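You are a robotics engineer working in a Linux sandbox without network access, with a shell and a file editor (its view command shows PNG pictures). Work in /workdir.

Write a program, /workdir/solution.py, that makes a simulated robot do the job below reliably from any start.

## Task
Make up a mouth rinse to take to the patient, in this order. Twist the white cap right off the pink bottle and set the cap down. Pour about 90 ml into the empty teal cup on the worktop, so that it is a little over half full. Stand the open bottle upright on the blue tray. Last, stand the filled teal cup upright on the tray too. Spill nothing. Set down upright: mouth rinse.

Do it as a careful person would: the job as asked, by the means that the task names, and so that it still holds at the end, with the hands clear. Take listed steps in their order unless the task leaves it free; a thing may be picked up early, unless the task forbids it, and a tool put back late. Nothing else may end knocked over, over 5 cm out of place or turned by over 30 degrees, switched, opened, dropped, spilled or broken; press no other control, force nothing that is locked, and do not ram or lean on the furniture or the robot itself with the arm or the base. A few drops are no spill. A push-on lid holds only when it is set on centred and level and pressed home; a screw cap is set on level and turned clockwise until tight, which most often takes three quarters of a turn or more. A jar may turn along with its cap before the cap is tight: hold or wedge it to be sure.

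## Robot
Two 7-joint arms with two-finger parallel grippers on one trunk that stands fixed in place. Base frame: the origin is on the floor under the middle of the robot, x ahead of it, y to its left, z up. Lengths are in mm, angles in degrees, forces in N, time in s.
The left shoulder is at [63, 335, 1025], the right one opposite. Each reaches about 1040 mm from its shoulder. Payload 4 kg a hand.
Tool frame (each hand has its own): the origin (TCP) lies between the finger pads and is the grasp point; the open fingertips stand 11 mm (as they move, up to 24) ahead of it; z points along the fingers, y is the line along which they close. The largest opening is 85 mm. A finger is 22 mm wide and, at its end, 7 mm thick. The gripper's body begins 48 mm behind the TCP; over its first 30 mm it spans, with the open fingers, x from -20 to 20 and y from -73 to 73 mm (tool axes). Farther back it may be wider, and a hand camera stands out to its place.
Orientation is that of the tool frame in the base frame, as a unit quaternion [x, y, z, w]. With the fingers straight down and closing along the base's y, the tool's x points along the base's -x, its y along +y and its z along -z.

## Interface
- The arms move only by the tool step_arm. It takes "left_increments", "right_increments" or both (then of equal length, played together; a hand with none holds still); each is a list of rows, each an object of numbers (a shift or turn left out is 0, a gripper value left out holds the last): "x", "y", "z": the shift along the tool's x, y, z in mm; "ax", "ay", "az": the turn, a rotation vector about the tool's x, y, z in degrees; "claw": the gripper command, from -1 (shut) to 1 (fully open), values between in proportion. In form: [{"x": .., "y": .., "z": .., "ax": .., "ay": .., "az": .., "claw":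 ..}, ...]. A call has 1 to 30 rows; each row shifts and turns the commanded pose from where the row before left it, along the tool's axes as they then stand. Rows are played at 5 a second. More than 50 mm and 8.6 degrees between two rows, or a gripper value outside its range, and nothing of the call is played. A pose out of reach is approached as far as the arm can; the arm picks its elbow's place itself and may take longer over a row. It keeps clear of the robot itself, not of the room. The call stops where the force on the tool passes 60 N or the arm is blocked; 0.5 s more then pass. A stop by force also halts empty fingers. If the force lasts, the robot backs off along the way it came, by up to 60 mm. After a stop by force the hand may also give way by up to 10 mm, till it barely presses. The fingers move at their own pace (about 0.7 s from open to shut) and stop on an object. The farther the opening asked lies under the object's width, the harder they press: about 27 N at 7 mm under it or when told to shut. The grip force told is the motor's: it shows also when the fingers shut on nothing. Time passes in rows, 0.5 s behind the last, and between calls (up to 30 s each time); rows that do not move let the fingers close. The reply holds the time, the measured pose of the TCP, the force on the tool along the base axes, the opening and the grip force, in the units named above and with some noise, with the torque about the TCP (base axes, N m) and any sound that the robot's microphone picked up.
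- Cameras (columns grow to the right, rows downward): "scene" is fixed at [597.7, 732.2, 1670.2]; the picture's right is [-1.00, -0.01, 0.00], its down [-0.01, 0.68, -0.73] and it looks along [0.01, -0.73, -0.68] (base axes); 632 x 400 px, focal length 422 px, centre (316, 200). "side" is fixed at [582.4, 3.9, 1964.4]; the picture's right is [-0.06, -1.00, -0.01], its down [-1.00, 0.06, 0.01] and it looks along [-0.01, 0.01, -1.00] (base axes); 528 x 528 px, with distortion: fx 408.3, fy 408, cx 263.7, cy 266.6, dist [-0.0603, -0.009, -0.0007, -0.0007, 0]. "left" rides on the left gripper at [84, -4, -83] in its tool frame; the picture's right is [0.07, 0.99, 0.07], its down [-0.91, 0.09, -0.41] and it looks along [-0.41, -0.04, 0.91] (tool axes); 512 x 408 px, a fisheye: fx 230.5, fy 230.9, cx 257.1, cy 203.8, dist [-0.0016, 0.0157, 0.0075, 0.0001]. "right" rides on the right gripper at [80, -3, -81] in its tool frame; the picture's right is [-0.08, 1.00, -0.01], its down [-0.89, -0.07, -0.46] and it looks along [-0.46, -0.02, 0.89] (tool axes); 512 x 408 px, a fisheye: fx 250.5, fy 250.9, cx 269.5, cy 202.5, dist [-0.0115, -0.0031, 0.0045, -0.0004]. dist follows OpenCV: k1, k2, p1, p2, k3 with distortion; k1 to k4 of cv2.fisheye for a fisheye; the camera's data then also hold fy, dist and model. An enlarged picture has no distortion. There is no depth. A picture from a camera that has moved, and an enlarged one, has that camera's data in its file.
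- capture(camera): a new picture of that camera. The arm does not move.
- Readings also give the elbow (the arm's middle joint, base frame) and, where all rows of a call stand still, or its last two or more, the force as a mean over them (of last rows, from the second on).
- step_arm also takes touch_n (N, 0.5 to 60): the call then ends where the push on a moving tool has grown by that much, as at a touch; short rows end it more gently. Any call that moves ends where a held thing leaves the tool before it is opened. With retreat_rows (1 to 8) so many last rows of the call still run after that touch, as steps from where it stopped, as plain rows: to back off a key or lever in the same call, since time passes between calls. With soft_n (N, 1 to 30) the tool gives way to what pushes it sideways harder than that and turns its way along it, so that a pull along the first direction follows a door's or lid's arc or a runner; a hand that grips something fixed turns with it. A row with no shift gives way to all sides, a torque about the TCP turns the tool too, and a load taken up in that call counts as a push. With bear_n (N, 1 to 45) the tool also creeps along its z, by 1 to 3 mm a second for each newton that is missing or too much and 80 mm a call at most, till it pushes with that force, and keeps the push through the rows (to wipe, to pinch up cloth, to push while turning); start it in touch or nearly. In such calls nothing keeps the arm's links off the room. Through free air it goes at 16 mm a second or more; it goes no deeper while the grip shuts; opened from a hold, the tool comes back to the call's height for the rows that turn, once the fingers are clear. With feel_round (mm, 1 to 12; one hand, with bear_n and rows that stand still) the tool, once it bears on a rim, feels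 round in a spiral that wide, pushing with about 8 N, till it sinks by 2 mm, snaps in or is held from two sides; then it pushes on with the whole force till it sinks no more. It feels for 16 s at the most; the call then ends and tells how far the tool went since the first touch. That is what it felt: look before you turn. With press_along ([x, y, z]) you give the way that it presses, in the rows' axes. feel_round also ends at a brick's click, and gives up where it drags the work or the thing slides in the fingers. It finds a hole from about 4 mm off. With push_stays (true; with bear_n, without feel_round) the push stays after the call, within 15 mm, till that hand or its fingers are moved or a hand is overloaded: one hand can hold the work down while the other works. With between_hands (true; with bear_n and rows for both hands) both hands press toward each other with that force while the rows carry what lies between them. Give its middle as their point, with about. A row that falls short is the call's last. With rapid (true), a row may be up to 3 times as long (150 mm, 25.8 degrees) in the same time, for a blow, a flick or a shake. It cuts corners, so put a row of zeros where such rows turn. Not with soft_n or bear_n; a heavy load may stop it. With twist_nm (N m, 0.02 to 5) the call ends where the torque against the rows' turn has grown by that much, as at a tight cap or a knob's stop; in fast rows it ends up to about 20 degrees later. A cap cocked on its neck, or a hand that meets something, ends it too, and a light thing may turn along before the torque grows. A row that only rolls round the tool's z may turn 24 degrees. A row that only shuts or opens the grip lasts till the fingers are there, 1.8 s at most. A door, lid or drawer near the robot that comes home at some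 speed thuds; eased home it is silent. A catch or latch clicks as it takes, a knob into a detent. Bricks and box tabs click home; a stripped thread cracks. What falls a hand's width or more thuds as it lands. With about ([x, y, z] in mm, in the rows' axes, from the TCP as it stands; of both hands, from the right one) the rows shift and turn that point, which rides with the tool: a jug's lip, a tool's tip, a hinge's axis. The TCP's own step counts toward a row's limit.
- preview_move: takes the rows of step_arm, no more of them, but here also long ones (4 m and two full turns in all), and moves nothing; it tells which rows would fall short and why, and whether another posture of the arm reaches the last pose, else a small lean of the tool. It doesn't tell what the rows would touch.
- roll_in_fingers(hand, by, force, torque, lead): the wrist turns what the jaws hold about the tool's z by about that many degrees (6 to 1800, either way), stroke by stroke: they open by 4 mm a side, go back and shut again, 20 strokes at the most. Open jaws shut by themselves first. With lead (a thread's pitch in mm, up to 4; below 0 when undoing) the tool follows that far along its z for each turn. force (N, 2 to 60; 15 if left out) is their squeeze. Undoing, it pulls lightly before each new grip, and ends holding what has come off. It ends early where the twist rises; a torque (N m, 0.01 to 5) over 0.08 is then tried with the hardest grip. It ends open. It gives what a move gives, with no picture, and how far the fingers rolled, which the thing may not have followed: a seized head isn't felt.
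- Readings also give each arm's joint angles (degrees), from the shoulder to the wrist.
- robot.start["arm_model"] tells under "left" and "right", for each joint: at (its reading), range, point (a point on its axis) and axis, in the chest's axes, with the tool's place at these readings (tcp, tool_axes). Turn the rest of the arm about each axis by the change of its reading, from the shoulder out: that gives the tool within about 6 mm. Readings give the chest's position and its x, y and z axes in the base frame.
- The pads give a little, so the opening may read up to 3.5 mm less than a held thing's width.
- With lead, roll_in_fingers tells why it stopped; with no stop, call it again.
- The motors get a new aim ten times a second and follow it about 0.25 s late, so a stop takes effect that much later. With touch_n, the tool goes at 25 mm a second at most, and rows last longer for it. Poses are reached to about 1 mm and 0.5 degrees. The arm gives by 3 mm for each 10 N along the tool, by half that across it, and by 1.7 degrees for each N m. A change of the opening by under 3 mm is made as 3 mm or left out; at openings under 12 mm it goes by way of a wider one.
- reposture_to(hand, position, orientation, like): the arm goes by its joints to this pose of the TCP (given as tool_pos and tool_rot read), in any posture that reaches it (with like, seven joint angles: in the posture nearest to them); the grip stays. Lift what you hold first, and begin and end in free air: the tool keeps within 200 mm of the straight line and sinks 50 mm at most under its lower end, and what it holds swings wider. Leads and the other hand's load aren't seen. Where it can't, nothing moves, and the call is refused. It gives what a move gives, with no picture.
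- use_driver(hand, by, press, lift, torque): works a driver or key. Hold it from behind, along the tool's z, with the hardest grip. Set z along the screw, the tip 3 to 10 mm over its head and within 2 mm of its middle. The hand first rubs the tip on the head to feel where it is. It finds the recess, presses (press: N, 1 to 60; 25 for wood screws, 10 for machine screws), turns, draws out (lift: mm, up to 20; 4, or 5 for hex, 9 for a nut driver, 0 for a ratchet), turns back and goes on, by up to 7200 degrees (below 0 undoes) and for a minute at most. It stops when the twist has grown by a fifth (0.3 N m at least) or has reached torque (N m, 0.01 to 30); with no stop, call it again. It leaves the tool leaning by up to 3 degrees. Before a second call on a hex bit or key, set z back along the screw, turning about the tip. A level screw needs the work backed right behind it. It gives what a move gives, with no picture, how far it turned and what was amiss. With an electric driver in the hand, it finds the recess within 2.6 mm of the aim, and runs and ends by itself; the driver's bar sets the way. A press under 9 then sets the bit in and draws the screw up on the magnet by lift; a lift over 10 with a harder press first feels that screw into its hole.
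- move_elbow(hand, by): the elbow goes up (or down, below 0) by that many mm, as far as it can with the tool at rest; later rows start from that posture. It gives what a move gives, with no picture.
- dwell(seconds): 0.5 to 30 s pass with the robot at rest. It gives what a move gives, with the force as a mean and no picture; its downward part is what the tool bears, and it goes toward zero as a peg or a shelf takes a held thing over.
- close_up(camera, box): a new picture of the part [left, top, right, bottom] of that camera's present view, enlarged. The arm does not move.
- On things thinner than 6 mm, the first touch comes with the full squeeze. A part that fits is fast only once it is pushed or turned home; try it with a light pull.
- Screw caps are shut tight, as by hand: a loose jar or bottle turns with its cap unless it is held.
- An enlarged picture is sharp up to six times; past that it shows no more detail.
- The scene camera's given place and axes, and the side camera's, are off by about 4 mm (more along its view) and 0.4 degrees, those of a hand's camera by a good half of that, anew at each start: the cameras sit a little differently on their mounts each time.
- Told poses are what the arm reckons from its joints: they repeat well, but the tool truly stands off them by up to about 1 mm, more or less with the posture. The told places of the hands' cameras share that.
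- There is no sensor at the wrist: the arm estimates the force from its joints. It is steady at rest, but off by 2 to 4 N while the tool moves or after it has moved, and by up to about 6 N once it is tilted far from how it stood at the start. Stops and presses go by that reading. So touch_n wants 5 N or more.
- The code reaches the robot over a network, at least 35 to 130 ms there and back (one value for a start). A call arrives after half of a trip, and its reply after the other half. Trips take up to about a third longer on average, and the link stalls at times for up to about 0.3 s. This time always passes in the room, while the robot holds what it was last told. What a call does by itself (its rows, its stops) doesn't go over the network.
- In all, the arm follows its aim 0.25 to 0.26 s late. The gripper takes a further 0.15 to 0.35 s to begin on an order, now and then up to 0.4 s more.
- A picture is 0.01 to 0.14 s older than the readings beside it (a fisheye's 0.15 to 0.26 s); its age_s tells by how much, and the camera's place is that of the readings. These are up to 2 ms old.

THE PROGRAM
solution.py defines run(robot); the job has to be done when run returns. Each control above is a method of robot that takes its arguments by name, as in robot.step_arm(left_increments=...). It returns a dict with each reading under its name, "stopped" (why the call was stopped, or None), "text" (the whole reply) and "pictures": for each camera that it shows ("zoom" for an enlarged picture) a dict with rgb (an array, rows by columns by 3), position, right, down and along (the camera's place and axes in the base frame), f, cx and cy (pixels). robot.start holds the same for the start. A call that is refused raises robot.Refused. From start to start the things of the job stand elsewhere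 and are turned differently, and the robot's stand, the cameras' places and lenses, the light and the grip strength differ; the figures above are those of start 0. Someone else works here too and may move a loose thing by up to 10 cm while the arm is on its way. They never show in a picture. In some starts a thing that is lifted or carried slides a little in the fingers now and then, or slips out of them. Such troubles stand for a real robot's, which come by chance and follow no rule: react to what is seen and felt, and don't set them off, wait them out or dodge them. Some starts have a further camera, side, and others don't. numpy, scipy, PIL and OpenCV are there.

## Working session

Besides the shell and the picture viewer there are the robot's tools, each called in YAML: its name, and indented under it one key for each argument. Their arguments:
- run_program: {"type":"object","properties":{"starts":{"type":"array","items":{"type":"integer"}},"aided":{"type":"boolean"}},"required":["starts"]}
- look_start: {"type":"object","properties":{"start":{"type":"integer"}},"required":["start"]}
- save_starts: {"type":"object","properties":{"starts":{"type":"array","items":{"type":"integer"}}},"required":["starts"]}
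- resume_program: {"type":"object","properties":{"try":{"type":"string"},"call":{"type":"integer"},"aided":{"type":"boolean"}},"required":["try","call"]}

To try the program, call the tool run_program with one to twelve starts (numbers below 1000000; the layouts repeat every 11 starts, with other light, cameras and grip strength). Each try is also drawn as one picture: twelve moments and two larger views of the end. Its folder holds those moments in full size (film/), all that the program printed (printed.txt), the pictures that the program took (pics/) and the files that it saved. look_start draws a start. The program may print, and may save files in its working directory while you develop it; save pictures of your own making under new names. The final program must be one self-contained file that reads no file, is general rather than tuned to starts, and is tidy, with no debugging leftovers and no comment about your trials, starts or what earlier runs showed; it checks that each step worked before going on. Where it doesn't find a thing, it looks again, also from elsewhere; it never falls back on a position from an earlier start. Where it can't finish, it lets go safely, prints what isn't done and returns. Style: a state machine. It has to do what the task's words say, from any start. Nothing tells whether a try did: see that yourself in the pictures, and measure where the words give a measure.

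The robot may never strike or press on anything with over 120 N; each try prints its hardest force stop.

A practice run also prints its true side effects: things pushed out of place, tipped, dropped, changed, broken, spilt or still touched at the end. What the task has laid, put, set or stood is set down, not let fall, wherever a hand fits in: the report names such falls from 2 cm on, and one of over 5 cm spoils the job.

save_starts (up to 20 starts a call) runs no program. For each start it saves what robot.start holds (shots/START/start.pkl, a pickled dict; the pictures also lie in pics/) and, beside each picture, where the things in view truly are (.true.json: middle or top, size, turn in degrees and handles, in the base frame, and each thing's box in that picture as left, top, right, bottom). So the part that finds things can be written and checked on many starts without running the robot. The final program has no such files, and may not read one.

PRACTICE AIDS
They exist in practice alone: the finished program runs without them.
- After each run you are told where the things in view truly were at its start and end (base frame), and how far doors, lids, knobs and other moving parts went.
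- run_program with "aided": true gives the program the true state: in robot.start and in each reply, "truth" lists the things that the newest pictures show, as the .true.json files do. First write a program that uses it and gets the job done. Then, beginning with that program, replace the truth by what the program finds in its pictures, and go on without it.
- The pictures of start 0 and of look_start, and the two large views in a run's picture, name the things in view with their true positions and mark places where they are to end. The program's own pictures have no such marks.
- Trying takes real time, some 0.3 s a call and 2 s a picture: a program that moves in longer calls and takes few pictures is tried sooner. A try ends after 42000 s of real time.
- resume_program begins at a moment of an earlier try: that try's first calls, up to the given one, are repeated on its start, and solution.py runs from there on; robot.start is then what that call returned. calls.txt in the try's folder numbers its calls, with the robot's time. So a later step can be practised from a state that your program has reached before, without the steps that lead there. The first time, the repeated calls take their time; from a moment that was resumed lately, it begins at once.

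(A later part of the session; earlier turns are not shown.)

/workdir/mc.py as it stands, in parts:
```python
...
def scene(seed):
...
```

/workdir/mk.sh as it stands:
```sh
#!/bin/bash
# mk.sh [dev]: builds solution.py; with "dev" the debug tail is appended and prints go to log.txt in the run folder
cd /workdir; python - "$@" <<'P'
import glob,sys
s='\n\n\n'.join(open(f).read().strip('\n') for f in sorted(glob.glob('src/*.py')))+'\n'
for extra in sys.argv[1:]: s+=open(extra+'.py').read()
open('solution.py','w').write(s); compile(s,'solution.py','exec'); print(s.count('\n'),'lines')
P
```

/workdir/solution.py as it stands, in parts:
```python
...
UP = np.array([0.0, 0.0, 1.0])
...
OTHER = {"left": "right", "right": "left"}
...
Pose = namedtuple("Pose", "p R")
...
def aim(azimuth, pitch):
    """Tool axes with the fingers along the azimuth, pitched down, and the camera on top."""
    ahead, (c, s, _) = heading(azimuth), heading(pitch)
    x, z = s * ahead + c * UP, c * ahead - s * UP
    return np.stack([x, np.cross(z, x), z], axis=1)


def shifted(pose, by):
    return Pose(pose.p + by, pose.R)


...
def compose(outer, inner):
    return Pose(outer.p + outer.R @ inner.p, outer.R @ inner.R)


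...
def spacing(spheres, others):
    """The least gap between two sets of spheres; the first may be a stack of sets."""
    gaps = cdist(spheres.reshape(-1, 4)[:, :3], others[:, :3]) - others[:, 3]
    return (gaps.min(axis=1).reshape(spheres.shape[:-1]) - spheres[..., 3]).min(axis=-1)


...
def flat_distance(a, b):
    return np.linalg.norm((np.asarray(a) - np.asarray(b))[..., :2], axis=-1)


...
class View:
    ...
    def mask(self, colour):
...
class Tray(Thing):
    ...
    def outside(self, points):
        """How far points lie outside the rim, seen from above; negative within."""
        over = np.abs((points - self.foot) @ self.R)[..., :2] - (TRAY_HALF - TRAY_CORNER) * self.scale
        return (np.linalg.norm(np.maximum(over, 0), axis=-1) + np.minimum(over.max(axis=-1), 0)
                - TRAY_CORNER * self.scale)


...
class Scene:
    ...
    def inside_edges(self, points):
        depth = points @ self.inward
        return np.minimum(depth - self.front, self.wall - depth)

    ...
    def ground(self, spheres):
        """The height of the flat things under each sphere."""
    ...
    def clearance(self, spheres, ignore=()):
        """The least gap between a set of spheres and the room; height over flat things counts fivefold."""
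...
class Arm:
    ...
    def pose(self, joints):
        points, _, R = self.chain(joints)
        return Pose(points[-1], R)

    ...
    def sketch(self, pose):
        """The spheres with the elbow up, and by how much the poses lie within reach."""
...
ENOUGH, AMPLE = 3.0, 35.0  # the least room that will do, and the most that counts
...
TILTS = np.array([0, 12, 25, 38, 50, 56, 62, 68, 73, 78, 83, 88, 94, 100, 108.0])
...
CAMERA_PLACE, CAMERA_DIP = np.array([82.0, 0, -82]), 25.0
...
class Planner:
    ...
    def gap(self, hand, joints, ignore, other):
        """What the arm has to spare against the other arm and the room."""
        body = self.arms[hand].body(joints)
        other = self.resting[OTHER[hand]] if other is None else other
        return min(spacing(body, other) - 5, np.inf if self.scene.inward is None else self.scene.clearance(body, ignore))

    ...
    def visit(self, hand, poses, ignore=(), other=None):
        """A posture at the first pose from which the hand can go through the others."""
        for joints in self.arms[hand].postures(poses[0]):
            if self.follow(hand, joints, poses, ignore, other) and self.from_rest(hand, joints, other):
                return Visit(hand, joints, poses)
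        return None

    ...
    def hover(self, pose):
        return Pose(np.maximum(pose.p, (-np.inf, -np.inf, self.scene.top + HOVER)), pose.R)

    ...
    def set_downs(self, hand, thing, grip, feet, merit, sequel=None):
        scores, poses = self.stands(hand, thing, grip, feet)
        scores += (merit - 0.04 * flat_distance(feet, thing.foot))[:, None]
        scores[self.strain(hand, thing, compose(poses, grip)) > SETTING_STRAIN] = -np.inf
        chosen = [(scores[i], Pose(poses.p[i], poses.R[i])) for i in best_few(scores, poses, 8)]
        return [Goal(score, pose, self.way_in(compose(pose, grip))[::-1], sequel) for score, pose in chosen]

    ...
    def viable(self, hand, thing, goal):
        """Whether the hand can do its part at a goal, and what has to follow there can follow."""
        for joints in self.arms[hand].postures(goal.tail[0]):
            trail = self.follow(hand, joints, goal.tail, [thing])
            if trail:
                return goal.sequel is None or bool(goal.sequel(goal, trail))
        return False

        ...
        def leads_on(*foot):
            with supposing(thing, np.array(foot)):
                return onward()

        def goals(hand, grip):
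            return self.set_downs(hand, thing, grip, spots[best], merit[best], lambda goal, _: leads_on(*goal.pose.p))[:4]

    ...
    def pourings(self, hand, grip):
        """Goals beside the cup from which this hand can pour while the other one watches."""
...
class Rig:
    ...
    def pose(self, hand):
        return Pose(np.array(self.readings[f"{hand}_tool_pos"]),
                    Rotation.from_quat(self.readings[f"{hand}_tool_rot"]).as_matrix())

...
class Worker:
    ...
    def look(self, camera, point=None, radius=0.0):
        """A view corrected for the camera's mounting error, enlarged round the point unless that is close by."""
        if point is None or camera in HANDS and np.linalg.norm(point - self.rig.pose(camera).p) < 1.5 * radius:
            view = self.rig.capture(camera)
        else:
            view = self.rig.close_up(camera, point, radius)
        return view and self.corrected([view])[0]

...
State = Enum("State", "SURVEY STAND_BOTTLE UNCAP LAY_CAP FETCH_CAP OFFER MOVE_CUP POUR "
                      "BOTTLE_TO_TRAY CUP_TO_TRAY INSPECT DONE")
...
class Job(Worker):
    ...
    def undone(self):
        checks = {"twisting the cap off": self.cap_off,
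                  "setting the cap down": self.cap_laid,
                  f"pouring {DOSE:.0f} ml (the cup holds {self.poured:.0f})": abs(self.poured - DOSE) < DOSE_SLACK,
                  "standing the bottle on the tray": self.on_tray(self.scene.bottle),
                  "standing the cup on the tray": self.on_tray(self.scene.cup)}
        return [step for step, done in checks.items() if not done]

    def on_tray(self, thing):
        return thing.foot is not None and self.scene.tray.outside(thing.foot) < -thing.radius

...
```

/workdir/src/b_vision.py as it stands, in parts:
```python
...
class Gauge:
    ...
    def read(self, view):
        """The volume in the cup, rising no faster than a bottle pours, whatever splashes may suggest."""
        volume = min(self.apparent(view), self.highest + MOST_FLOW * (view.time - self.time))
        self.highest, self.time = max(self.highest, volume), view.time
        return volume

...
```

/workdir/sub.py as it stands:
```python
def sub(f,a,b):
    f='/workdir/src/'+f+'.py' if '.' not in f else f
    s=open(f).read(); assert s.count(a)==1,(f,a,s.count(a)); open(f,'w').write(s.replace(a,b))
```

View /workdir/pv1.png

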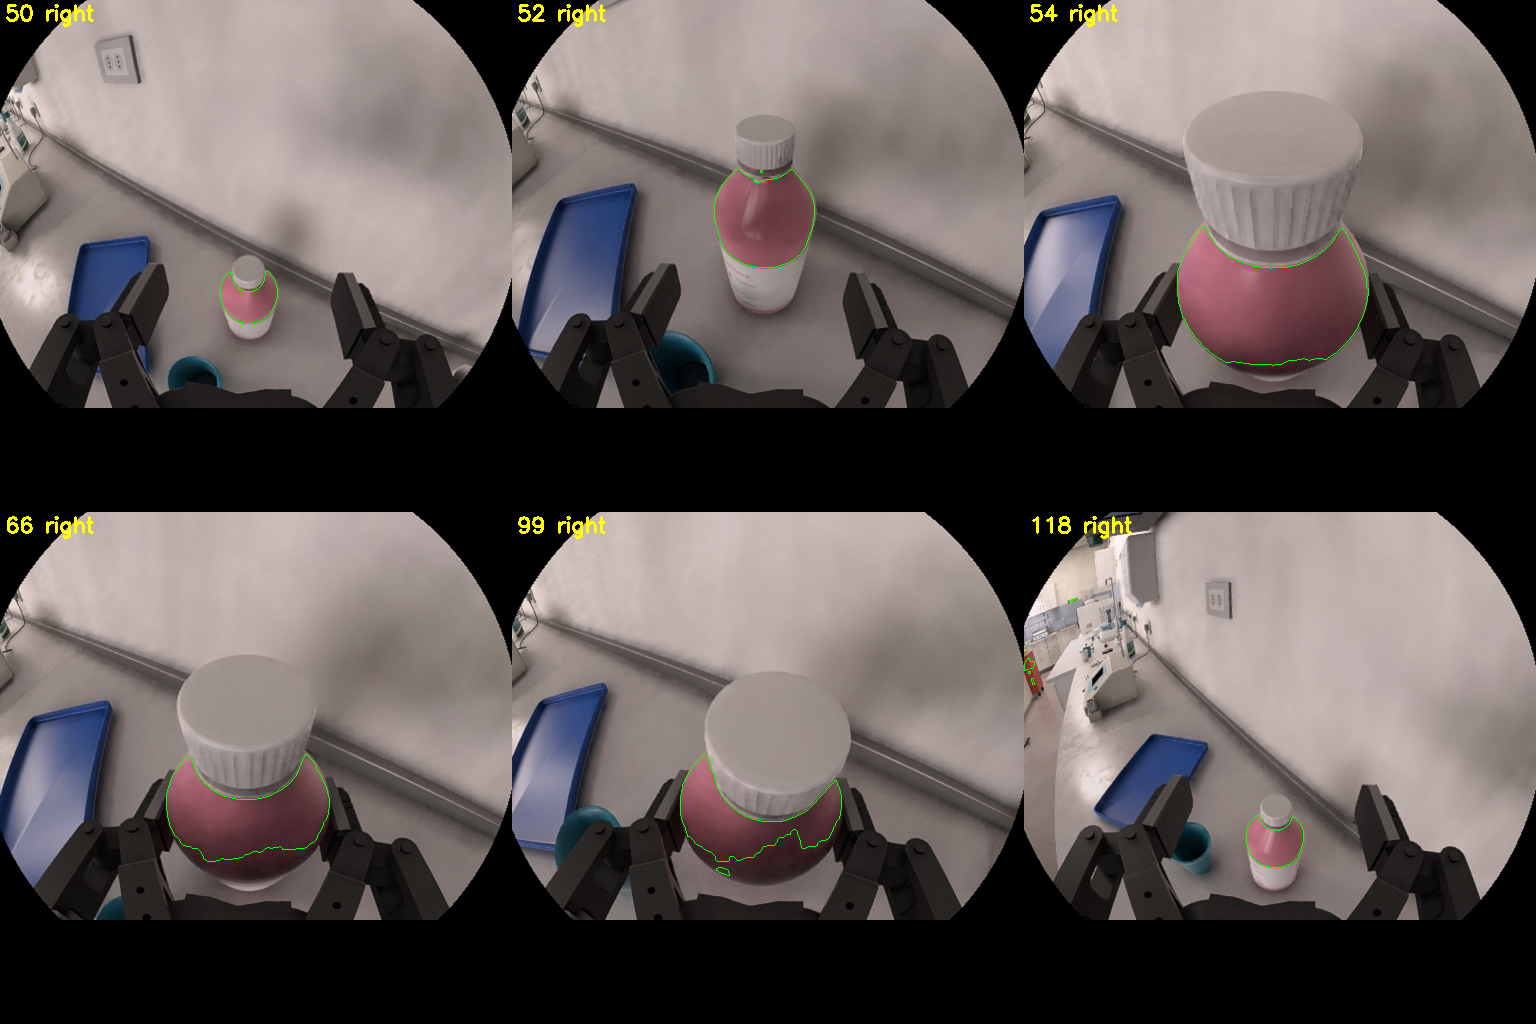

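View /workdir/pv.png

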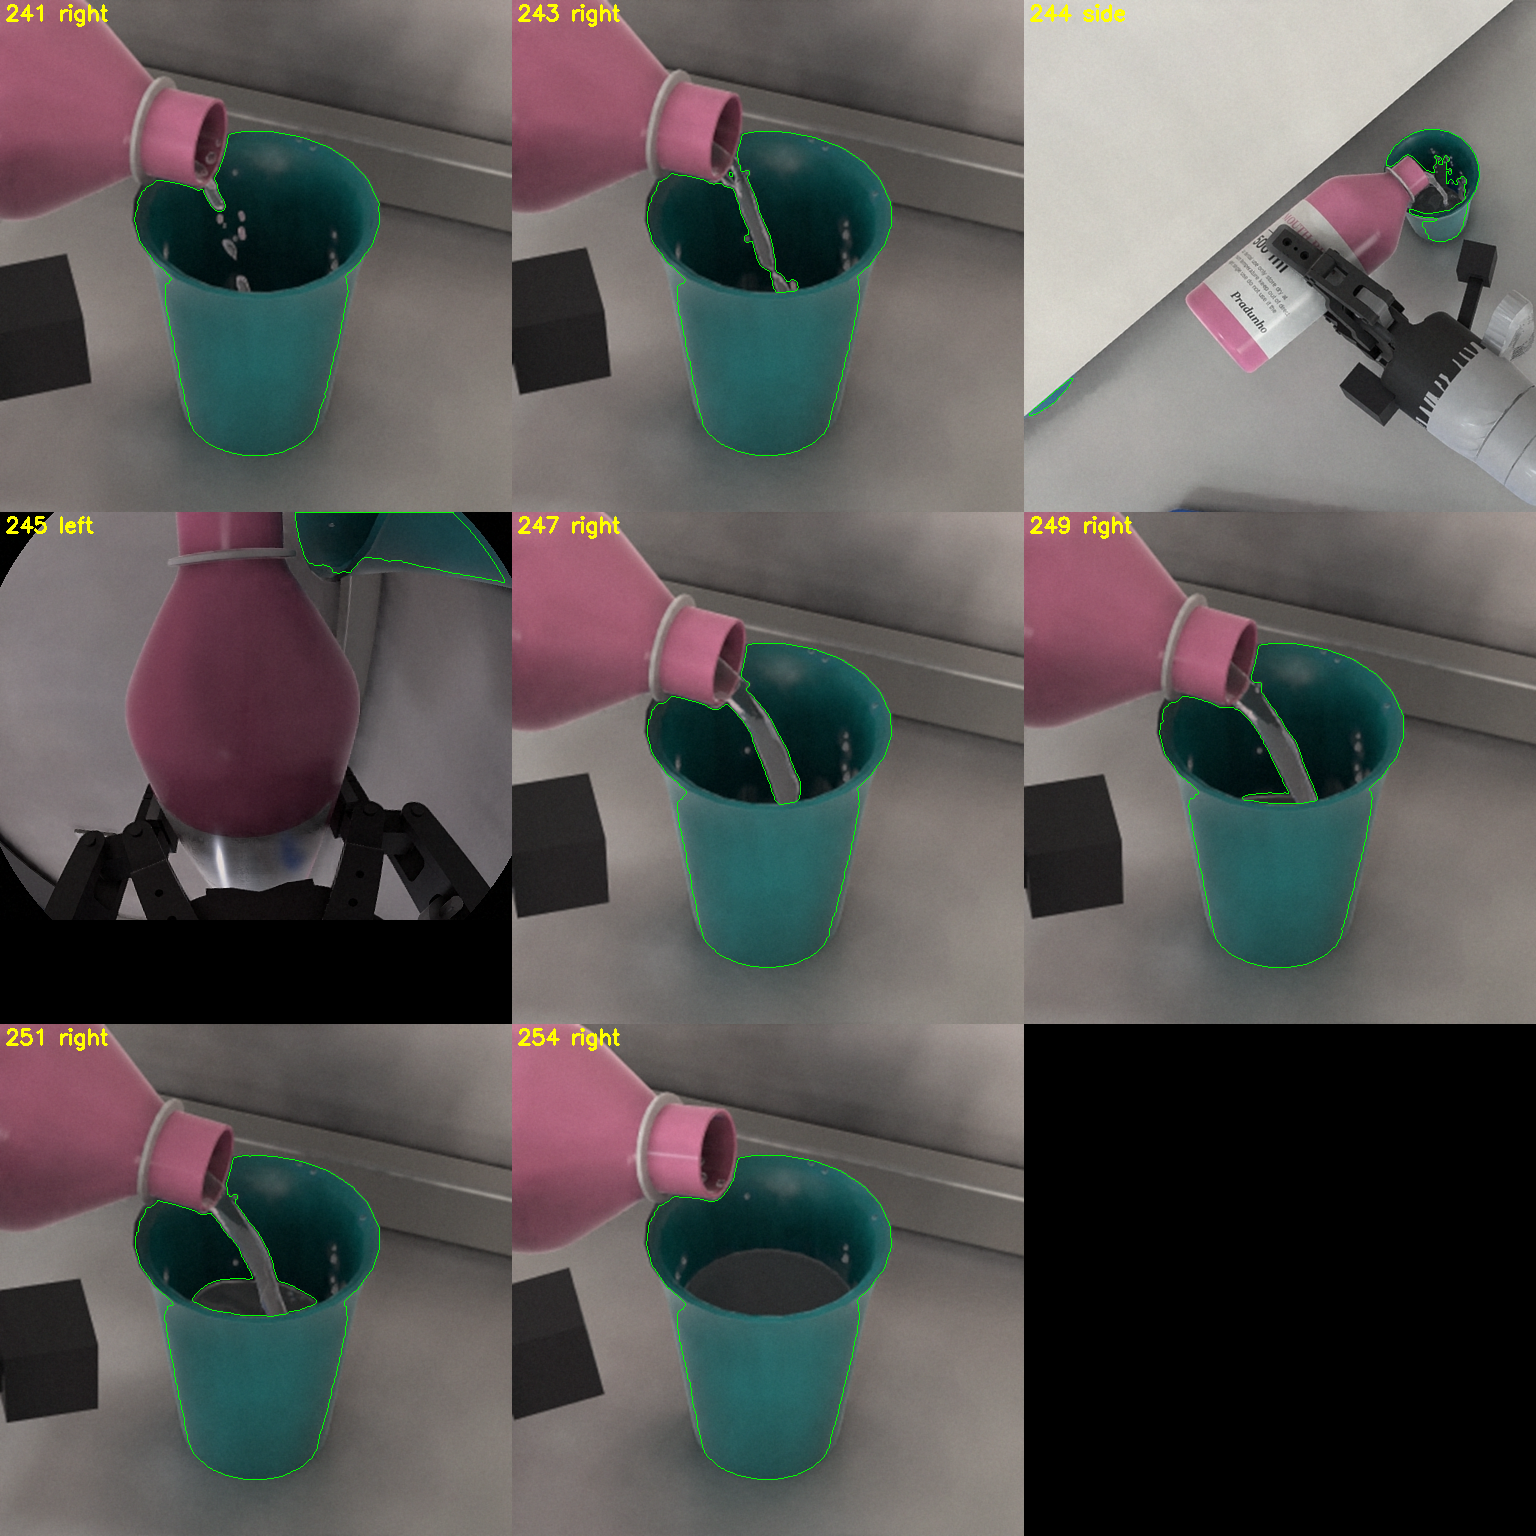

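```bash
cd /workdir && ./mk.sh && awk 'length>120{print FILENAME": "FNR": "$0}' src/*.py; python -m pyflakes solution.py 2>&1 | head; python - <<'E'
import ast,re,collections
s=open('/workdir/solution.py').read(); t=ast.parse(s)
words=collections.Counter(re.findall(r'[A-Za-z_]\w*',s))
names=set()
for n in ast.walk(t):
    if isinstance(n,(ast.FunctionDef,ast.ClassDef)): names.add(n.name)
    if isinstance(n,ast.Name) and isinstance(n.ctx,ast.Store): names.add(n.id)
    if isinstance(n,ast.Attribute) and isinstance(n.ctx,ast.Store): names.add(n.attr)
    if isinstance(n,ast.alias): names.add(n.asname or n.name)
    if isinstance(n,ast.arg): names.add(n.arg)
print([n for n in names if words[n]<2])
for f in ast.walk(t):
    if isinstance(f,ast.FunctionDef):
        st={n.id for n in ast.walk(f) if isinstance(n,ast.Name) and isinstance(n.ctx,ast.Store)}|{a.arg for a in f.args.args}
        ld={n.id for n in ast.walk(f) if isinstance(n,ast.Name) and isinstance(n.ctx,ast.Load)}
        if st-ld-{'_'}: print(f.name,st-ld-{'_'})
        g={n.name for n in t.body if isinstance(n,ast.FunctionDef)}|{'time'}
        if st&g: print('shadows',f.name,st&g)
E
sed -n 190,212p src/b_vision.py
```

```text
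1881 lines
src/b_vision.py: 392:                  and all(19 <= side.stop - side.start <= 38 and 0 < side.start and side.stop < len(steps) for side in box)]
src/c_arm.py: 13:     pieces = [np.linspace(a, b, int(np.ceil(np.abs(b - a).max() / step)) + 1)[1:] for a, b in itertools.pairwise(postures)]
src/d_plan.py: 16: LIFTING_REACH, SETTING_STRAIN = 745.0, 55.0  # how far out the hand's weight may be to lift the bottle; more to set it down
src/d_plan.py: 94:         return min(spacing(body, other) - 5, np.inf if self.scene.inward is None else self.scene.clearance(body, ignore))
src/d_plan.py: 102:                 if reached is None or np.abs(reached - joints).max() > 35 or self.gap(hand, reached, ignore, other) <= 0:
src/d_plan.py: 111:         A way that stays high and keeps a margin comes first. An arm that starts with less may go as long as it gains room.
src/d_plan.py: 231:                 if thing is self.scene.bottle and min(abs(self.scene.tray.outside(p) + 4) for p in (pose.p, after.p)) < thing.radius + 4:
src/d_plan.py: 291:         return any(self.viable(hand, thing, goal) for hand in HANDS for grip in grips(thing) for goal in goals(hand, grip))
src/d_plan.py: 301:             return self.set_downs(hand, thing, grip, spots[best], merit[best], lambda goal, _: leads_on(*goal.pose.p))[:4]
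src/d_plan.py: 328:             visit = self.visit(hand, [shifted(on, 200 * UP - 100 * on.R[:, 0]), shifted(on, 120 * UP), shifted(on, 20 * UP)])
src/d_plan.py: 348:         merit += room + np.max([goal.score - 0.04 * flat_distance(spots, goal.pose.p) for goal in self.pourings(hand, grip)]
src/d_plan.py: 359:         scores = (room + merit - 0.05 * flat_distance(spots, start.p) + 0.1 * np.minimum(self.scene.inside_edges(spots), 160)
src/d_plan.py: 378:         floor = np.maximum(self.scene.ground(spheres) + 12, cup.foot[2] + cup.height + 6 - 8 * np.maximum(beside - 4, 0))
src/d_plan.py: 400:             lookouts = room > ENOUGH and inside > -60 and self.lookouts(OTHER[hand], poses, self.arms[hand].sketch(tool)[0])
src/d_plan.py: 402:                 score = room + lookouts[0][0] - 0.2 * askew - 0.6 * np.interp(78, TILTS, rise) + 0.2 * min(inside - 35, 0)
src/d_plan.py: 415:             room = np.minimum(self.room(hand, poses, [bottle], swept), self.room(hand, self.hover(poses), [bottle], swept))
src/d_plan.py: 416:             sight = np.array([(*(-far * aim(0, dip)[:, 2]), 28 * (1 - far / distance)) for far in range(20, distance, 20)])
src/f_worker.py: 134:         for camera in sorted((camera for camera in self.cameras if sideways[camera] > 0.4), key=sideways.get, reverse=True):
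python3.13: No module named pyflakes
['cup_to_tray', 'move_cup', 'stand_bottle', 'survey', 'inspect', 'bottle_to_tray', 'fetch_cap', 'offer']
shadows __init__ {'time'}
shadows outline {'near'}
__init__ {'self'}
shadows find_edges {'near'}
        grid = foot + plane_grid(steps, steps)
        labels, count = ndimage.label(view.sample(view.mask(self.colour), grid + self.middle * UP) > 0.5)
        if not count:
            return Fit(foot, self.R, 0.0, 0)
        blob = grid[labels == 1 + np.argmax(np.bincount(labels.ravel())[1:])]
        centre, (a, b), angle = cv2.minAreaRect(blob[:, :2].astype(np.float32))
        guesses = [(np.array([*centre, foot[2]]), turn(UP, angle + (90 if a < b else 0))), (foot, self.R)]
        return max((self.fit(view, *guess, axes=UP) for guess in guesses), key=lambda fit: fit.share)

    def outside(self, points):
        """How far points lie outside the rim, seen from above; negative within."""
        over = np.abs((points - self.foot) @ self.R)[..., :2] - (TRAY_HALF - TRAY_CORNER) * self.scale
        return (np.linalg.norm(np.maximum(over, 0), axis=-1) + np.minimum(over.max(axis=-1), 0)
                - TRAY_CORNER * self.scale)


CELL = 5
MAP = plane_grid(np.arange(150, 1350, CELL), np.arange(-1100, 1100, CELL))


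def agreed_place(views, colour, z, size):
    """Where on a level most cameras see the colour, and how well they agree there."""
    grid = MAP[::2, ::2] + z * UP
```

```bash
cd /workdir && cp -r src src_before_tidy && python - <<'E'
from sub import sub
# vision
sub('b_vision','''        found = [grid[box].mean(axis=(0, 1)) for box in ndimage.find_objects(labels) if shade[box].mean() > -0.5
                 and all(19 <= side.stop - side.start <= 38 and 0 < side.start and side.stop < len(steps) for side in box)]
''','''        whole = [box for box in ndimage.find_objects(labels)
                 if all(0 < side.start and side.stop < len(steps) for side in box)]
        found = [grid[box].mean(axis=(0, 1)) for box in whole
                 if shade[box].mean() > -0.5 and all(19 <= side.stop - side.start <= 38 for side in box)]
''')
sub('b_vision','mount, time=0.0):','mount, now=0.0):')
sub('b_vision','self.time = time - picture','self.time = now - picture')
sub('b_vision','''        near = np.flatnonzero(facing < 0.06)
        near = near[np.argsort(facing[near])]
        cells = np.round(rays[near] * np.linalg.norm(foot + R[:, 2] * self.middle - view.position) / pitch)
        keep = near[np.unique''','''        grazed = np.flatnonzero(facing < 0.06)
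        grazed = grazed[np.argsort(facing[grazed])]
        cells = np.round(rays[grazed] * np.linalg.norm(foot + R[:, 2] * self.middle - view.position) / pitch)
        keep = grazed[np.unique''')
sub('b_vision','near = flat_distance(ground, middle) < 620','around = flat_distance(ground, middle) < 620')
sub('b_vision','iterations=2)[near])','iterations=2)[around])')
sub('b_vision','axis=-1)[near])','axis=-1)[around])')
sub('b_vision','ground[near] @','ground[around] @')
sub('b_vision','''    COLOURS = {''','''    # Hue, its spread, least saturation, least brightness.
    COLOURS = {''')
sub('b_vision','''CELL = 5
''','''CELL = 5  # the pitch of the map of the worktop
''')
sub('b_vision','''Fit = namedtuple("Fit", "foot R share count")''','''# A thing's pose, and the share of its outline that lies on the colour's edge.
Fit = namedtuple("Fit", "foot R share")''')
sub('b_vision','''        mask, share, count = view.mask(self.colour), 0.0, 0
        axes = np.reshape(axes, (-1, 3))
''','''        mask, axes = view.mask(self.colour), np.reshape(axes, (-1, 3))
''')
sub('b_vision','return Fit(foot, R, 0.0, 0)','return Fit(foot, R, 0.0)')
sub('b_vision','return Fit(foot, self.R, 0.0, 0)','return Fit(foot, self.R, 0.0)')
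sub('b_vision','''            count = int((np.abs(gap - slope @ change) < 2).sum())
            share = count / max(in_sight.sum(), 0.6 * len(points))
        return Fit(foot, R, share, count)''','''        return Fit(foot, R, (np.abs(gap - slope @ change) < 2).sum() / max(in_sight.sum(), 0.6 * len(points)))''')
# arm
sub('c_arm','''    pieces = [np.linspace(a, b, int(np.ceil(np.abs(b - a).max() / step)) + 1)[1:] for a, b in itertools.pairwise(postures)]''',
'''    pieces = [np.linspace(a, b, int(np.ceil(np.abs(b - a).max() / step)) + 1)[1:]
              for a, b in itertools.pairwise(postures)]''')
# planner
sub('d_plan','''LIFTING_REACH, SETTING_STRAIN = 745.0, 55.0  # how far out the hand's weight may be to lift the bottle; more to set it down
''','''LIFTING_REACH = 745.0  # how far from the shoulder the hand's weight may be to lift the bottle
SETTING_STRAIN = 55.0  # how much farther to set it down
''')
sub('d_plan','''        other = self.resting[OTHER[hand]] if other is None else other
        return min(spacing(body, other) - 5, np.inf if self.scene.inward is None else self.scene.clearance(body, ignore))
''','''        apart = spacing(body, self.resting[OTHER[hand]] if other is None else other) - 5
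        return apart if self.scene.inward is None else min(apart, self.scene.clearance(body, ignore))
''')
sub('d_plan','''                if reached is None or np.abs(reached - joints).max() > 35 or self.gap(hand, reached, ignore, other) <= 0:
''','''                if (reached is None or np.abs(reached - joints).max() > 35
                        or self.gap(hand, reached, ignore, other) <= 0):
''')
sub('d_plan','''A way that stays high and keeps a margin comes first. An arm that starts with less may go as long as it gains room.''',
'''A way that stays high and keeps a margin comes first. An arm that starts tight may go while it gains room.''')
sub('d_plan','''                if thing is self.scene.bottle and min(abs(self.scene.tray.outside(p) + 4) for p in (pose.p, after.p)) < thing.radius + 4:
''','''                from_rim = min(abs(self.scene.tray.outside(p) + 4) for p in (pose.p, after.p))
                if thing is self.scene.bottle and from_rim < thing.radius + 4:
''')
sub('d_plan','''        return any(self.viable(hand, thing, goal) for hand in HANDS for grip in grips(thing) for goal in goals(hand, grip))
''','''        return any(self.viable(hand, thing, goal)
                   for hand in HANDS for grip in grips(thing) for goal in goals(hand, grip))
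''')
sub('d_plan','''            return self.set_downs(hand, thing, grip, spots[best], merit[best], lambda goal, _: leads_on(*goal.pose.p))[:4]
''','''            return self.set_downs(hand, thing, grip, spots[best], merit[best],
                                  lambda goal, _: leads_on(*goal.pose.p))[:4]
''')
sub('d_plan','''            visit = self.visit(hand, [shifted(on, 200 * UP - 100 * on.R[:, 0]), shifted(on, 120 * UP), shifted(on, 20 * UP)])
''','''            visit = self.visit(hand, [shifted(on, by) for by in (200 * UP - 100 * on.R[:, 0], 120 * UP, 20 * UP)])
''')
sub('d_plan','''        merit += room + np.max([goal.score - 0.04 * flat_distance(spots, goal.pose.p) for goal in self.pourings(hand, grip)]
                               + [np.full(len(spots), -25)], axis=0)
''','''        onward = [goal.score - 0.04 * flat_distance(spots, goal.pose.p) for goal in self.pourings(hand, grip)]
        merit += room + np.max([*onward, np.full(len(spots), -25)], axis=0)
''')
sub('d_plan','''        scores = (room + merit - 0.05 * flat_distance(spots, start.p) + 0.1 * np.minimum(self.scene.inside_edges(spots), 160)
''','''        scores = (room + merit - 0.05 * flat_distance(spots, start.p)
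                  + 0.1 * np.minimum(self.scene.inside_edges(spots), 160)
''')
sub('d_plan','''        floor = np.maximum(self.scene.ground(spheres) + 12, cup.foot[2] + cup.height + 6 - 8 * np.maximum(beside - 4, 0))
''','''        over_rim = cup.foot[2] + cup.height + 6 - 8 * np.maximum(beside - 4, 0)
        floor = np.maximum(self.scene.ground(spheres) + 12, over_rim)
''')
sub('d_plan','''            lookouts = room > ENOUGH and inside > -60 and self.lookouts(OTHER[hand], poses, self.arms[hand].sketch(tool)[0])
            if lookouts:
                score = room + lookouts[0][0] - 0.2 * askew - 0.6 * np.interp(78, TILTS, rise) + 0.2 * min(inside - 35, 0)
''','''            if room <= ENOUGH or inside <= -60:
                continue
            lookouts = self.lookouts(OTHER[hand], poses, self.arms[hand].sketch(tool)[0])
            if lookouts:
                score = (room + lookouts[0][0] - 0.2 * askew - 0.6 * np.interp(78, TILTS, rise)
                         + 0.2 * min(inside - 35, 0))
''')
sub('d_plan','''            R = aim(0, dip - CAMERA_DIP)
            poses = compose(ways, Pose(-distance * aim(0, dip)[:, 2] - R @ CAMERA_PLACE, R))
            room = np.minimum(self.room(hand, poses, [bottle], swept), self.room(hand, self.hover(poses), [bottle], swept))
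            sight = np.array([(*(-far * aim(0, dip)[:, 2]), 28 * (1 - far / distance)) for far in range(20, distance, 20)])
''','''            R, back = aim(0, dip - CAMERA_DIP), -aim(0, dip)[:, 2]
            poses = compose(ways, Pose(distance * back - R @ CAMERA_PLACE, R))
            room = np.min([self.room(hand, stack, [bottle], swept) for stack in (poses, self.hover(poses))], axis=0)
            sight = np.array([(*(far * back), 28 * (1 - far / distance)) for far in range(20, distance, 20)])
''')
sub('f_worker','''        for camera in sorted((camera for camera in self.cameras if sideways[camera] > 0.4), key=sideways.get, reverse=True):
            view = self.look(camera, tool.p, thing.height)
''','''        for camera in sorted(self.cameras, key=sideways.get, reverse=True):
            view = sideways[camera] > 0.4 and self.look(camera, tool.p, thing.height)
''')
# job
sub('g_job','''            except Trouble as trouble:
                print(f"{state.name}: {trouble}")''','''            except Exception as trouble:  # whatever went wrong, nothing may be left hanging in the air
                print(f"{state.name}: {trouble}")''')
sub('g_job','''            except Trouble as trouble:
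                print(f"Letting go''','''            except Exception as trouble:
                print(f"Letting go''')
sub('g_job','undone = self.undone()','undone = self.undone(state)')
sub('g_job','def undone(self):','def undone(self, state):')
sub('g_job','''self.on_tray(self.scene.cup)}''','''self.on_tray(self.scene.cup),
                  "seeing both upright there with the hands clear": state is State.DONE}''')
E
./mk.sh; awk 'length>120{print FILENAME": "FNR": "$0}' src/*.py; grep -n '\.count' src/*.py tv.py; (timeout 200 python mc.py 200 208 > mc_c.txt 2>&1 &); timeout 200 python mc.py 233 241 > mc_d.txt 2>&1; sleep 15; diff <(head -8 mc_a.txt | cut -d' ' -f1-3,5-) <(cut -d' ' -f1-3,5- mc_c.txt) | head -5; diff <(head -8 mc_b.txt | cut -d' ' -f1-3,5-) <(cut -d' ' -f1-3,5- mc_d.txt) | head -5; grep -n -E 'open\(|truth|pickle|start [0-9]|trial|debug' solution.py; grep -n '#' solution.py | cut -c1-150
```

```text
1894 lines
23:FULLY_OPEN, FINGER_STEP = 85.0, 3.05  # the widest opening, and the least change of it
25:FLOW, MOST_FLOW = 15.0, 25.0  # ml/s in a steady stream, and at the most
27:# Outlines (radius, height) at unit scale; the true scale is measured.
50:# ---------------------------------------------------------------- geometry
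142:# ---------------------------------------------------------------- pictures
147:    # Hue, its spread, least saturation, least brightness.
251:# A thing's pose, and the share of its outline that lies on the colour's edge.
263:        self.stay = 0  # counts the places at which it has stood
345:CELL = 5  # the pitch of the map of the worktop
371:        self.top = None  # the worktop's height
372:        self.inward = self.front = self.wall = None  # its edges, as distances along inward
373:        self.clutter = []  # (height, distance map) of whatever else stands on it
374:        self.cap = None  # where the cap was set down
595:# ---------------------------------------------------------------- arms
597:# Spheres (x, y, z, radius) round one half of the open hand, in its tool frame.
685:# ---------------------------------------------------------------- planning
687:# A grip is the tool's pose in the frame of the thing, whose x points the way the hand comes.
688:# (height over the foot, pitch, how far the thing's axis lies ahead of the TCP).
690:PAD_TOP = 9.0  # how far over the TCP the pads meet the cup
691:CRADLE_RISE, CRADLE_SINK = 37.0, 24.0  # how far the fingers rise to lift the cup; how far it may sink between them
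692:WORKING_GRIP = 100.0  # the highest grip on the bottle that will do for uncapping and pouring
694:LIFTS = {14: 0, 29: 6, 120: 70}  # heights at which a thing may be carried, and what each costs
695:CHECK_SPACING, RIM_SPACING = 130.0, 28.0  # how far a thing is carried between two looks at it; at the tray's rim
697:SWING_STEP = 56.0  # so far the arm goes straight by its joints, without a detour of its own
698:ENOUGH, AMPLE = 3.0, 35.0  # the least room that will do, and the most that counts
699:LIFTING_REACH = 745.0  # how far from the shoulder the hand's weight may be to lift the bottle
700:SETTING_STRAIN = 55.0  # how much farther to set it down
703:LIP_SHORT = 13.0  # how far short of the cup's middle the lip stays
704:CAP_GRIP, CAP_HOVER = 8.0, 32.0  # the TCP's height over the cap's top, and how far it starts above that
705:CAP_OPENING, CAP_SQUEEZE = 2 * CAP_RADIUS + 24, 6.5  # the opening round the cap; how far under its width to carry it
707:LOOKOUTS = ((230, 58), (300, 56), (380, 52), (470, 47), (560, 43))  # distances and dips for looking into the cup
709:# Where a carried thing may end, the tool's poses from there on, and a test of what has to follow.
759:    # -- tests
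821:    # -- taking, carrying and setting down
996:    # -- uncapping
1056:    # -- pouring
1127:    # -- the tray
1170:# ---------------------------------------------------------------- controls
1228:            self.play(hand, [self.pose(hand)], start=poses[-1])  # takes back the part of the order that is left
1271:# ---------------------------------------------------------------- skills
1281:        self.aloft = False  # whether what is held is off the ground
1282:        self.first_grip = None  # the grip as it was made
1283:        self.sight_error = np.zeros(3)  # how far off the hand's camera showed the grip when it was made
1285:    # -- looking
1350:    # -- moving an empty hand
1386:    # -- holding
1579:# ---------------------------------------------------------------- the job
1586:FLOW_LAG = 0.48  # s for which the stream runs on
1587:TOP_UP, DOSE_SLACK = 6.0, 12.0  # the shortfall that is topped up; how far off the dose may end
1595:        self.cap_hand = None  # the hand that has the cap
1605:            except Exception as trouble:  # whatever went wrong, nothing may be left hanging in the air
1654:    # -- states
```

```bash
cd /workdir; tail -5 solution.py; md5sum solution.py
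```

```text
        return State.DONE if self.on_tray(self.scene.bottle) and self.on_tray(self.scene.cup) else State.BOTTLE_TO_TRAY


def run(robot):
    Job(robot).run()
9359311b95e45fe5f6d7e0f473eacb12  solution.py
```

run_program:
  starts: [100,101,102,103,104,105,106,107,108,109,110,111]

```text
start 100: the program ran to its end; ended at 298 s after 317 calls; force stops 0; side effects: none; picture: runs/050_start100/film.png
truly, at the start (base frame, mm): mouth rinse bottle middle [790.0, 0.0, 976.0], turned 158.0 degrees; rinse cup middle [711.0, -289.0, 921.0], turned -101.0 degrees; instrument tray middle [620.0, 266.0, 889.0], turned -88.0 degrees
truly, at the end (base frame, mm): mouth rinse bottle middle [634.0, 326.0, 980.0], turned 165.0 degrees; rinse cup middle [606.0, 201.0, 925.0], turned -80.0 degrees; instrument tray middle [620.0, 266.0, 889.0], turned -88.0 degrees; lid middle [600.0, -470.0, 888.0], turned 11.0 degrees
truly, parts that move: surgical motor test button slides from 0 (shut) to 3 (open) mm: -0 at the start, -0 to -0 on the way, -0 at the end; deep cabinet top drawer slides from 0 (shut) to 368 (open) mm: 0 at the start, 0 to 0 on the way, 0 at the end; exam trolley top drawer slides from 0 (shut) to 317 (open) mm: 0 at the start, 0 to 0 on the way, 0 at the end; exam trolley fourth drawer slides from 0 (shut) to 317 (open) mm: 0 at the start, 0 to 0 on the way, 0 at the end
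Done, with 97 ml in the cup.

start 101: the program ran to its end; ended at 302 s after 302 calls; force stops 0; side effects: none; picture: runs/050_start101/film.png
truly, at the start (base frame, mm): mouth rinse bottle middle [834.0, -225.0, 944.0], turned 22.0 degrees; rinse cup middle [603.0, -11.0, 891.0], turned -23.0 degrees; instrument tray middle [844.0, 337.0, 859.0], turned -133.0 degrees; lid middle [834.0, -225.0, 1034.0], turned 22.0 degrees
truly, at the end (base frame, mm): mouth rinse bottle middle [898.0, 368.0, 948.0], turned 43.0 degrees; rinse cup middle [801.0, 292.0, 895.0], turned -3.0 degrees; instrument tray middle [844.0, 337.0, 859.0], turned -133.0 degrees
truly, parts that move: surgical motor test button slides from 0 (shut) to 3 (open) mm: -0 at the start, -0 to -0 on the way, -0 at the end; deep cabinet top drawer slides from 0 (shut) to 360 (open) mm: 0 at the start, 0 to 0 on the way, 0 at the end; exam trolley top drawer slides from 0 (shut) to 310 (open) mm: 0 at the start, 0 to 0 on the way, 0 at the end; exam trolley fourth drawer slides from 0 (shut) to 310 (open) mm: 0 at the start, 0 to 0 on the way, 0 at the end; exam trolley third drawer slides from 0 (shut) to 310 (open) mm: 0 at the start, 0 to 0 on the way, 0 at the end
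Done, with 89 ml in the cup.

start 102: the program ran to its end; ended at 290 s after 322 calls; force stops 0; side effects: none; picture: runs/050_start102/film.png
truly, at the start (base frame, mm): mouth rinse bottle middle [661.0, -2.0, 935.0], turned 46.0 degrees; rinse cup middle [743.0, -354.0, 882.0], turned 27.0 degrees; instrument tray middle [775.0, 349.0, 851.0], turned -126.0 degrees; lid middle [661.0, -2.0, 1023.0], turned 116.0 degrees
truly, at the end (base frame, mm): mouth rinse bottle middle [822.0, 390.0, 939.0], turned 116.0 degrees; rinse cup middle [727.0, 310.0, 886.0], turned 58.0 degrees; instrument tray middle [775.0, 349.0, 851.0], turned -126.0 degrees
truly, parts that move: surgical motor test button slides from 0 (shut) to 3 (open) mm: -0 at the start, -0 to -0 on the way, -0 at the end; deep cabinet top drawer slides from 0 (shut) to 354 (open) mm: 0 at the start, 0 to 0 on the way, 0 at the end; exam trolley top drawer slides from 0 (shut) to 305 (open) mm: 0 at the start, 0 to 0 on the way, 0 at the end; corner cupboard door turns from 0 (shut) to 92 (open) degrees: 0 at the start, 0 to 0 on the way, 0 at the end; exam trolley fourth drawer slides from 0 (shut) to 305 (open) mm: 0 at the start, 0 to 0 on the way, 0 at the end; exam trolley third drawer slides from 0 (shut) to 305 (open) mm: 0 at the start, 0 to 0 on the way, 0 at the end
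Done, with 90 ml in the cup.

start 103: the program ran to its end; ended at 266 s after 298 calls; force stops 0; side effects: none; picture: runs/050_start103/film.png
truly, at the start (base frame, mm): mouth rinse bottle middle [862.0, -215.0, 948.0], turned 83.0 degrees; rinse cup middle [752.0, -54.0, 895.0], turned 117.0 degrees; instrument tray middle [770.0, 378.0, 863.0], turned -156.0 degrees
truly, at the end (base frame, mm): mouth rinse bottle middle [831.0, 387.0, 952.0], turned 95.0 degrees; rinse cup middle [714.0, 339.0, 899.0], turned 146.0 degrees; instrument tray middle [770.0, 378.0, 863.0], turned -156.0 degrees
truly, parts that move: surgical motor test button slides from 0 (shut) to 3 (open) mm: -0 at the start, -0 to -0 on the way, -0 at the end; deep cabinet top drawer slides from 0 (shut) to 360 (open) mm: 0 at the start, 0 to 0 on the way, 0 at the end; exam trolley top drawer slides from 0 (shut) to 310 (open) mm: 0 at the start, 0 to 0 on the way, 0 at the end; exam trolley fourth drawer slides from 0 (shut) to 310 (open) mm: 0 at the start, 0 to 0 on the way, 0 at the end; exam trolley third drawer slides from 0 (shut) to 310 (open) mm: 0 at the start, 0 to 0 on the way, 0 at the end
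Done, with 94 ml in the cup.

start 104: the program ran to its end; ended at 310 s after 319 calls; force stops 0; side effects: none; picture: runs/050_start104/film.png
truly, at the start (base frame, mm): mouth rinse bottle middle [926.0, -125.0, 958.0], turned 10.0 degrees; rinse cup middle [646.0, -153.0, 904.0], turned 153.0 degrees; instrument tray middle [726.0, 196.0, 873.0], turned -66.0 degrees
truly, at the end (base frame, mm): mouth rinse bottle middle [717.0, 258.0, 962.0], turned 25.0 degrees; rinse cup middle [735.0, 135.0, 908.0], turned 142.0 degrees; instrument tray middle [726.0, 196.0, 873.0], turned -66.0 degrees; lid middle [600.0, -559.0, 872.0], turned 147.0 degrees
truly, parts that move: surgical motor test button slides from 0 (shut) to 3 (open) mm: -0 at the start, -0 to -0 on the way, -0 at the end; deep cabinet top drawer slides from 0 (shut) to 360 (open) mm: 0 at the start, 0 to 0 on the way, 0 at the end; exam trolley top drawer slides from 0 (shut) to 310 (open) mm: 0 at the start, 0 to 0 on the way, 0 at the end; exam trolley fourth drawer slides from 0 (shut) to 310 (open) mm: 0 at the start, 0 to 0 on the way, 0 at the end; wall cupboard right flap turns from 0 (shut) to 85 (open) degrees: 0 at the start, 0 to 0 on the way, 0 at the end
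Done, with 89 ml in the cup.

start 105: the program ran to its end; ended at 351 s after 384 calls; force stops 0; side effects: none; picture: runs/050_start105/film.png
truly, at the start (base frame, mm): mouth rinse bottle middle [972.0, -37.0, 947.0], turned -137.0 degrees; rinse cup middle [842.0, -39.0, 894.0], turned 106.0 degrees; instrument tray middle [829.0, 194.0, 862.0], turned -137.0 degrees
truly, at the end (base frame, mm): mouth rinse bottle middle [883.0, 225.0, 951.0], turned -115.0 degrees; rinse cup middle [794.0, 144.0, 898.0], turned 117.0 degrees; instrument tray middle [829.0, 194.0, 862.0], turned -137.0 degrees
truly, parts that move: surgical motor test button slides from 0 (shut) to 3 (open) mm: -0 at the start, -0 to -0 on the way, -0 at the end; deep cabinet top drawer slides from 0 (shut) to 360 (open) mm: 0 at the start, 0 to 0 on the way, 0 at the end
Done, with 96 ml in the cup.

start 106: the program ran to its end; ended at 334 s after 362 calls; force stops 0; side effects: none; picture: runs/050_start106/film.png
truly, at the start (base frame, mm): mouth rinse bottle middle [897.0, -260.0, 931.0], turned -33.0 degrees; rinse cup middle [650.0, -203.0, 879.0], turned 170.0 degrees; instrument tray middle [854.0, 320.0, 848.0], turned 79.0 degrees
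truly, at the end (base frame, mm): mouth rinse bottle middle [866.0, 235.0, 935.0], turned -22.0 degrees; rinse cup middle [842.0, 358.0, 882.0], turned -137.0 degrees; instrument tray middle [854.0, 320.0, 848.0], turned 79.0 degrees
truly, parts that move: surgical motor test button slides from 0 (shut) to 3 (open) mm: -0 at the start, -0 to -0 on the way, -0 at the end; surgical motor power switch turns from -25 (shut) to 25 (open) degrees: -25 at the start, -25 to -25 on the way, -25 at the end; deep cabinet top drawer slides from 0 (shut) to 351 (open) mm: 0 at the start, 0 to 0 on the way, 0 at the end; exam trolley third drawer slides from 0 (shut) to 302 (open) mm: 0 at the start, 0 to 0 on the way, 0 at the end; exam trolley top drawer slides from 0 (shut) to 302 (open) mm: 0 at the start, 0 to 0 on the way, 0 at the end; exam trolley fourth drawer slides from 0 (shut) to 302 (open) mm: 0 at the start, 0 to 0 on the way, 0 at the end
Done, with 93 ml in the cup.

start 107: the program ran to its end; ended at 311 s after 291 calls; force stops 0; side effects: none; picture: runs/050_start107/film.png
truly, at the start (base frame, mm): mouth rinse bottle middle [716.0, 444.0, 978.0], turned 135.0 degrees; rinse cup middle [903.0, 520.0, 923.0], turned 157.0 degrees; instrument tray middle [550.0, 604.0, 891.0], turned -100.0 degrees; lid middle [716.0, 444.0, 1070.0], turned -145.0 degrees
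truly, at the end (base frame, mm): mouth rinse bottle middle [576.0, 659.0, 982.0], turned 155.0 degrees; rinse cup middle [554.0, 537.0, 927.0], turned -153.0 degrees; instrument tray middle [550.0, 604.0, 891.0], turned -100.0 degrees
truly, parts that move: surgical motor test button slides from 0 (shut) to 3 (open) mm: -0 at the start, -0 to -0 on the way, -0 at the end; deep cabinet top drawer slides from 0 (shut) to 368 (open) mm: 0 at the start, 0 to 0 on the way, 0 at the end; exam trolley top drawer slides from 0 (shut) to 317 (open) mm: 0 at the start, 0 to 0 on the way, 0 at the end; exam trolley fourth drawer slides from 0 (shut) to 317 (open) mm: 0 at the start, 0 to 0 on the way, 0 at the end; exam trolley third drawer slides from 0 (shut) to 317 (open) mm: 0 at the start, 0 to 0 on the way, 0 at the end
Done, with 86 ml in the cup.

start 108: the program ran to its end; ended at 295 s after 333 calls; force stops 0; side effects: none; picture: runs/050_start108/film.png
truly, at the start (base frame, mm): mouth rinse bottle middle [756.0, -6.0, 954.0], turned -51.0 degrees; rinse cup middle [743.0, -335.0, 900.0], turned 34.0 degrees; instrument tray middle [777.0, 395.0, 869.0], turned -26.0 degrees; lid middle [756.0, -6.0, 1043.0], turned -51.0 degrees
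truly, at the end (base frame, mm): mouth rinse bottle middle [826.0, 353.0, 958.0], turned -15.0 degrees; rinse cup middle [708.0, 410.0, 904.0], turned 65.0 degrees; instrument tray middle [777.0, 395.0, 869.0], turned -26.0 degrees; lid middle [631.0, -470.0, 868.0], turned 90.0 degrees
truly, parts that move: surgical motor test button slides from 0 (shut) to 3 (open) mm: -0 at the start, -0 to -0 on the way, -0 at the end; deep cabinet top drawer slides from 0 (shut) to 360 (open) mm: 0 at the start, 0 to 0 on the way, 0 at the end; exam trolley top drawer slides from 0 (shut) to 310 (open) mm: 0 at the start, 0 to 0 on the way, 0 at the end; exam trolley fourth drawer slides from 0 (shut) to 310 (open) mm: 0 at the start, 0 to 0 on the way, 0 at the end; exam trolley third drawer slides from 0 (shut) to 310 (open) mm: 0 at the start, 0 to 0 on the way, 0 at the end
Done, with 87 ml in the cup.

start 109: the program ran to its end; ended at 315 s after 315 calls; force stops 0; side effects: none; picture: runs/050_start109/film.png
truly, at the start (base frame, mm): mouth rinse bottle middle [911.0, 14.0, 943.0], turned -70.0 degrees; rinse cup middle [727.0, -7.0, 890.0], turned -75.0 degrees; instrument tray middle [660.0, 464.0, 859.0], turned -180.0 degrees
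truly, at the end (base frame, mm): mouth rinse bottle middle [720.0, 451.0, 947.0], turned 2.0 degrees; rinse cup middle [598.0, 446.0, 894.0], turned -47.0 degrees; instrument tray middle [660.0, 464.0, 859.0], turned -180.0 degrees
truly, parts that move: surgical motor test button slides from 0 (shut) to 3 (open) mm: -0 at the start, -0 to -0 on the way, -0 at the end; surgical motor power switch turns from -25 (shut) to 25 (open) degrees: -25 at the start, -25 to -25 on the way, -25 at the end; deep cabinet top drawer slides from 0 (shut) to 354 (open) mm: 0 at the start, 0 to 0 on the way, 0 at the end; exam trolley top drawer slides from 0 (shut) to 305 (open) mm: 0 at the start, 0 to 0 on the way, 0 at the end; exam trolley fourth drawer slides from 0 (shut) to 305 (open) mm: 0 at the start, 0 to 0 on the way, 0 at the end; exam trolley third drawer slides from 0 (shut) to 305 (open) mm: 0 at the start, 0 to 0 on the way, 0 at the end; wall cupboard right flap turns from 0 (shut) to 85 (open) degrees: 0 at the start, 0 to 0 on the way, 0 at the end
Done, with 92 ml in the cup.

start 110: the program ran to its end; ended at 308 s after 343 calls; force stops 0; side effects: none; picture: runs/050_start110/film.png
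truly, at the start (base frame, mm): mouth rinse bottle middle [904.0, -62.0, 979.0], turned -151.0 degrees; rinse cup middle [768.0, -129.0, 924.0], turned -26.0 degrees; instrument tray middle [794.0, 177.0, 892.0], turned -131.0 degrees
truly, at the end (base frame, mm): mouth rinse bottle middle [846.0, 214.0, 983.0], turned -115.0 degrees; rinse cup middle [764.0, 120.0, 928.0], turned -10.0 degrees; instrument tray middle [794.0, 177.0, 892.0], turned -131.0 degrees; lid middle [599.0, -500.0, 891.0], turned 10.0 degrees
truly, parts that move: surgical motor test button slides from 0 (shut) to 3 (open) mm: -0 at the start, -0 to -0 on the way, -0 at the end; surgical motor power switch turns from -25 (shut) to 25 (open) degrees: -25 at the start, -25 to -25 on the way, -25 at the end; deep cabinet top drawer slides from 0 (shut) to 369 (open) mm: 0 at the start, 0 to 0 on the way, 0 at the end; exam trolley top drawer slides from 0 (shut) to 318 (open) mm: 0 at the start, 0 to 0 on the way, 0 at the end; exam trolley fourth drawer slides from 0 (shut) to 318 (open) mm: 0 at the start, 0 to 0 on the way, 0 at the end
Done, with 91 ml in the cup.

start 111: the program ran to its end; ended at 277 s after 305 calls; force stops 0; side effects: none; picture: runs/050_start111/film.png
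truly, at the start (base frame, mm): mouth rinse bottle middle [790.0, 0.0, 976.0], turned 158.0 degrees; rinse cup middle [710.0, -290.0, 921.0], turned -101.0 degrees; instrument tray middle [620.0, 266.0, 889.0], turned -88.0 degrees
truly, at the end (base frame, mm): mouth rinse bottle middle [633.0, 328.0, 980.0], turned 159.0 degrees; rinse cup middle [605.0, 204.0, 925.0], turned -80.0 degrees; instrument tray middle [620.0, 266.0, 889.0], turned -88.0 degrees; lid middle [600.0, -469.0, 888.0], turned 2.0 degrees
truly, parts that move: surgical motor test button slides from 0 (shut) to 3 (open) mm: -0 at the start, -0 to -0 on the way, -0 at the end; deep cabinet top drawer slides from 0 (shut) to 368 (open) mm: 0 at the start, 0 to 0 on the way, 0 at the end; exam trolley top drawer slides from 0 (shut) to 317 (open) mm: 0 at the start, 0 to 0 on the way, 0 at the end; exam trolley fourth drawer slides from 0 (shut) to 317 (open) mm: 0 at the start, 0 to 0 on the way, 0 at the end
Done, with 98 ml in the cup.
```

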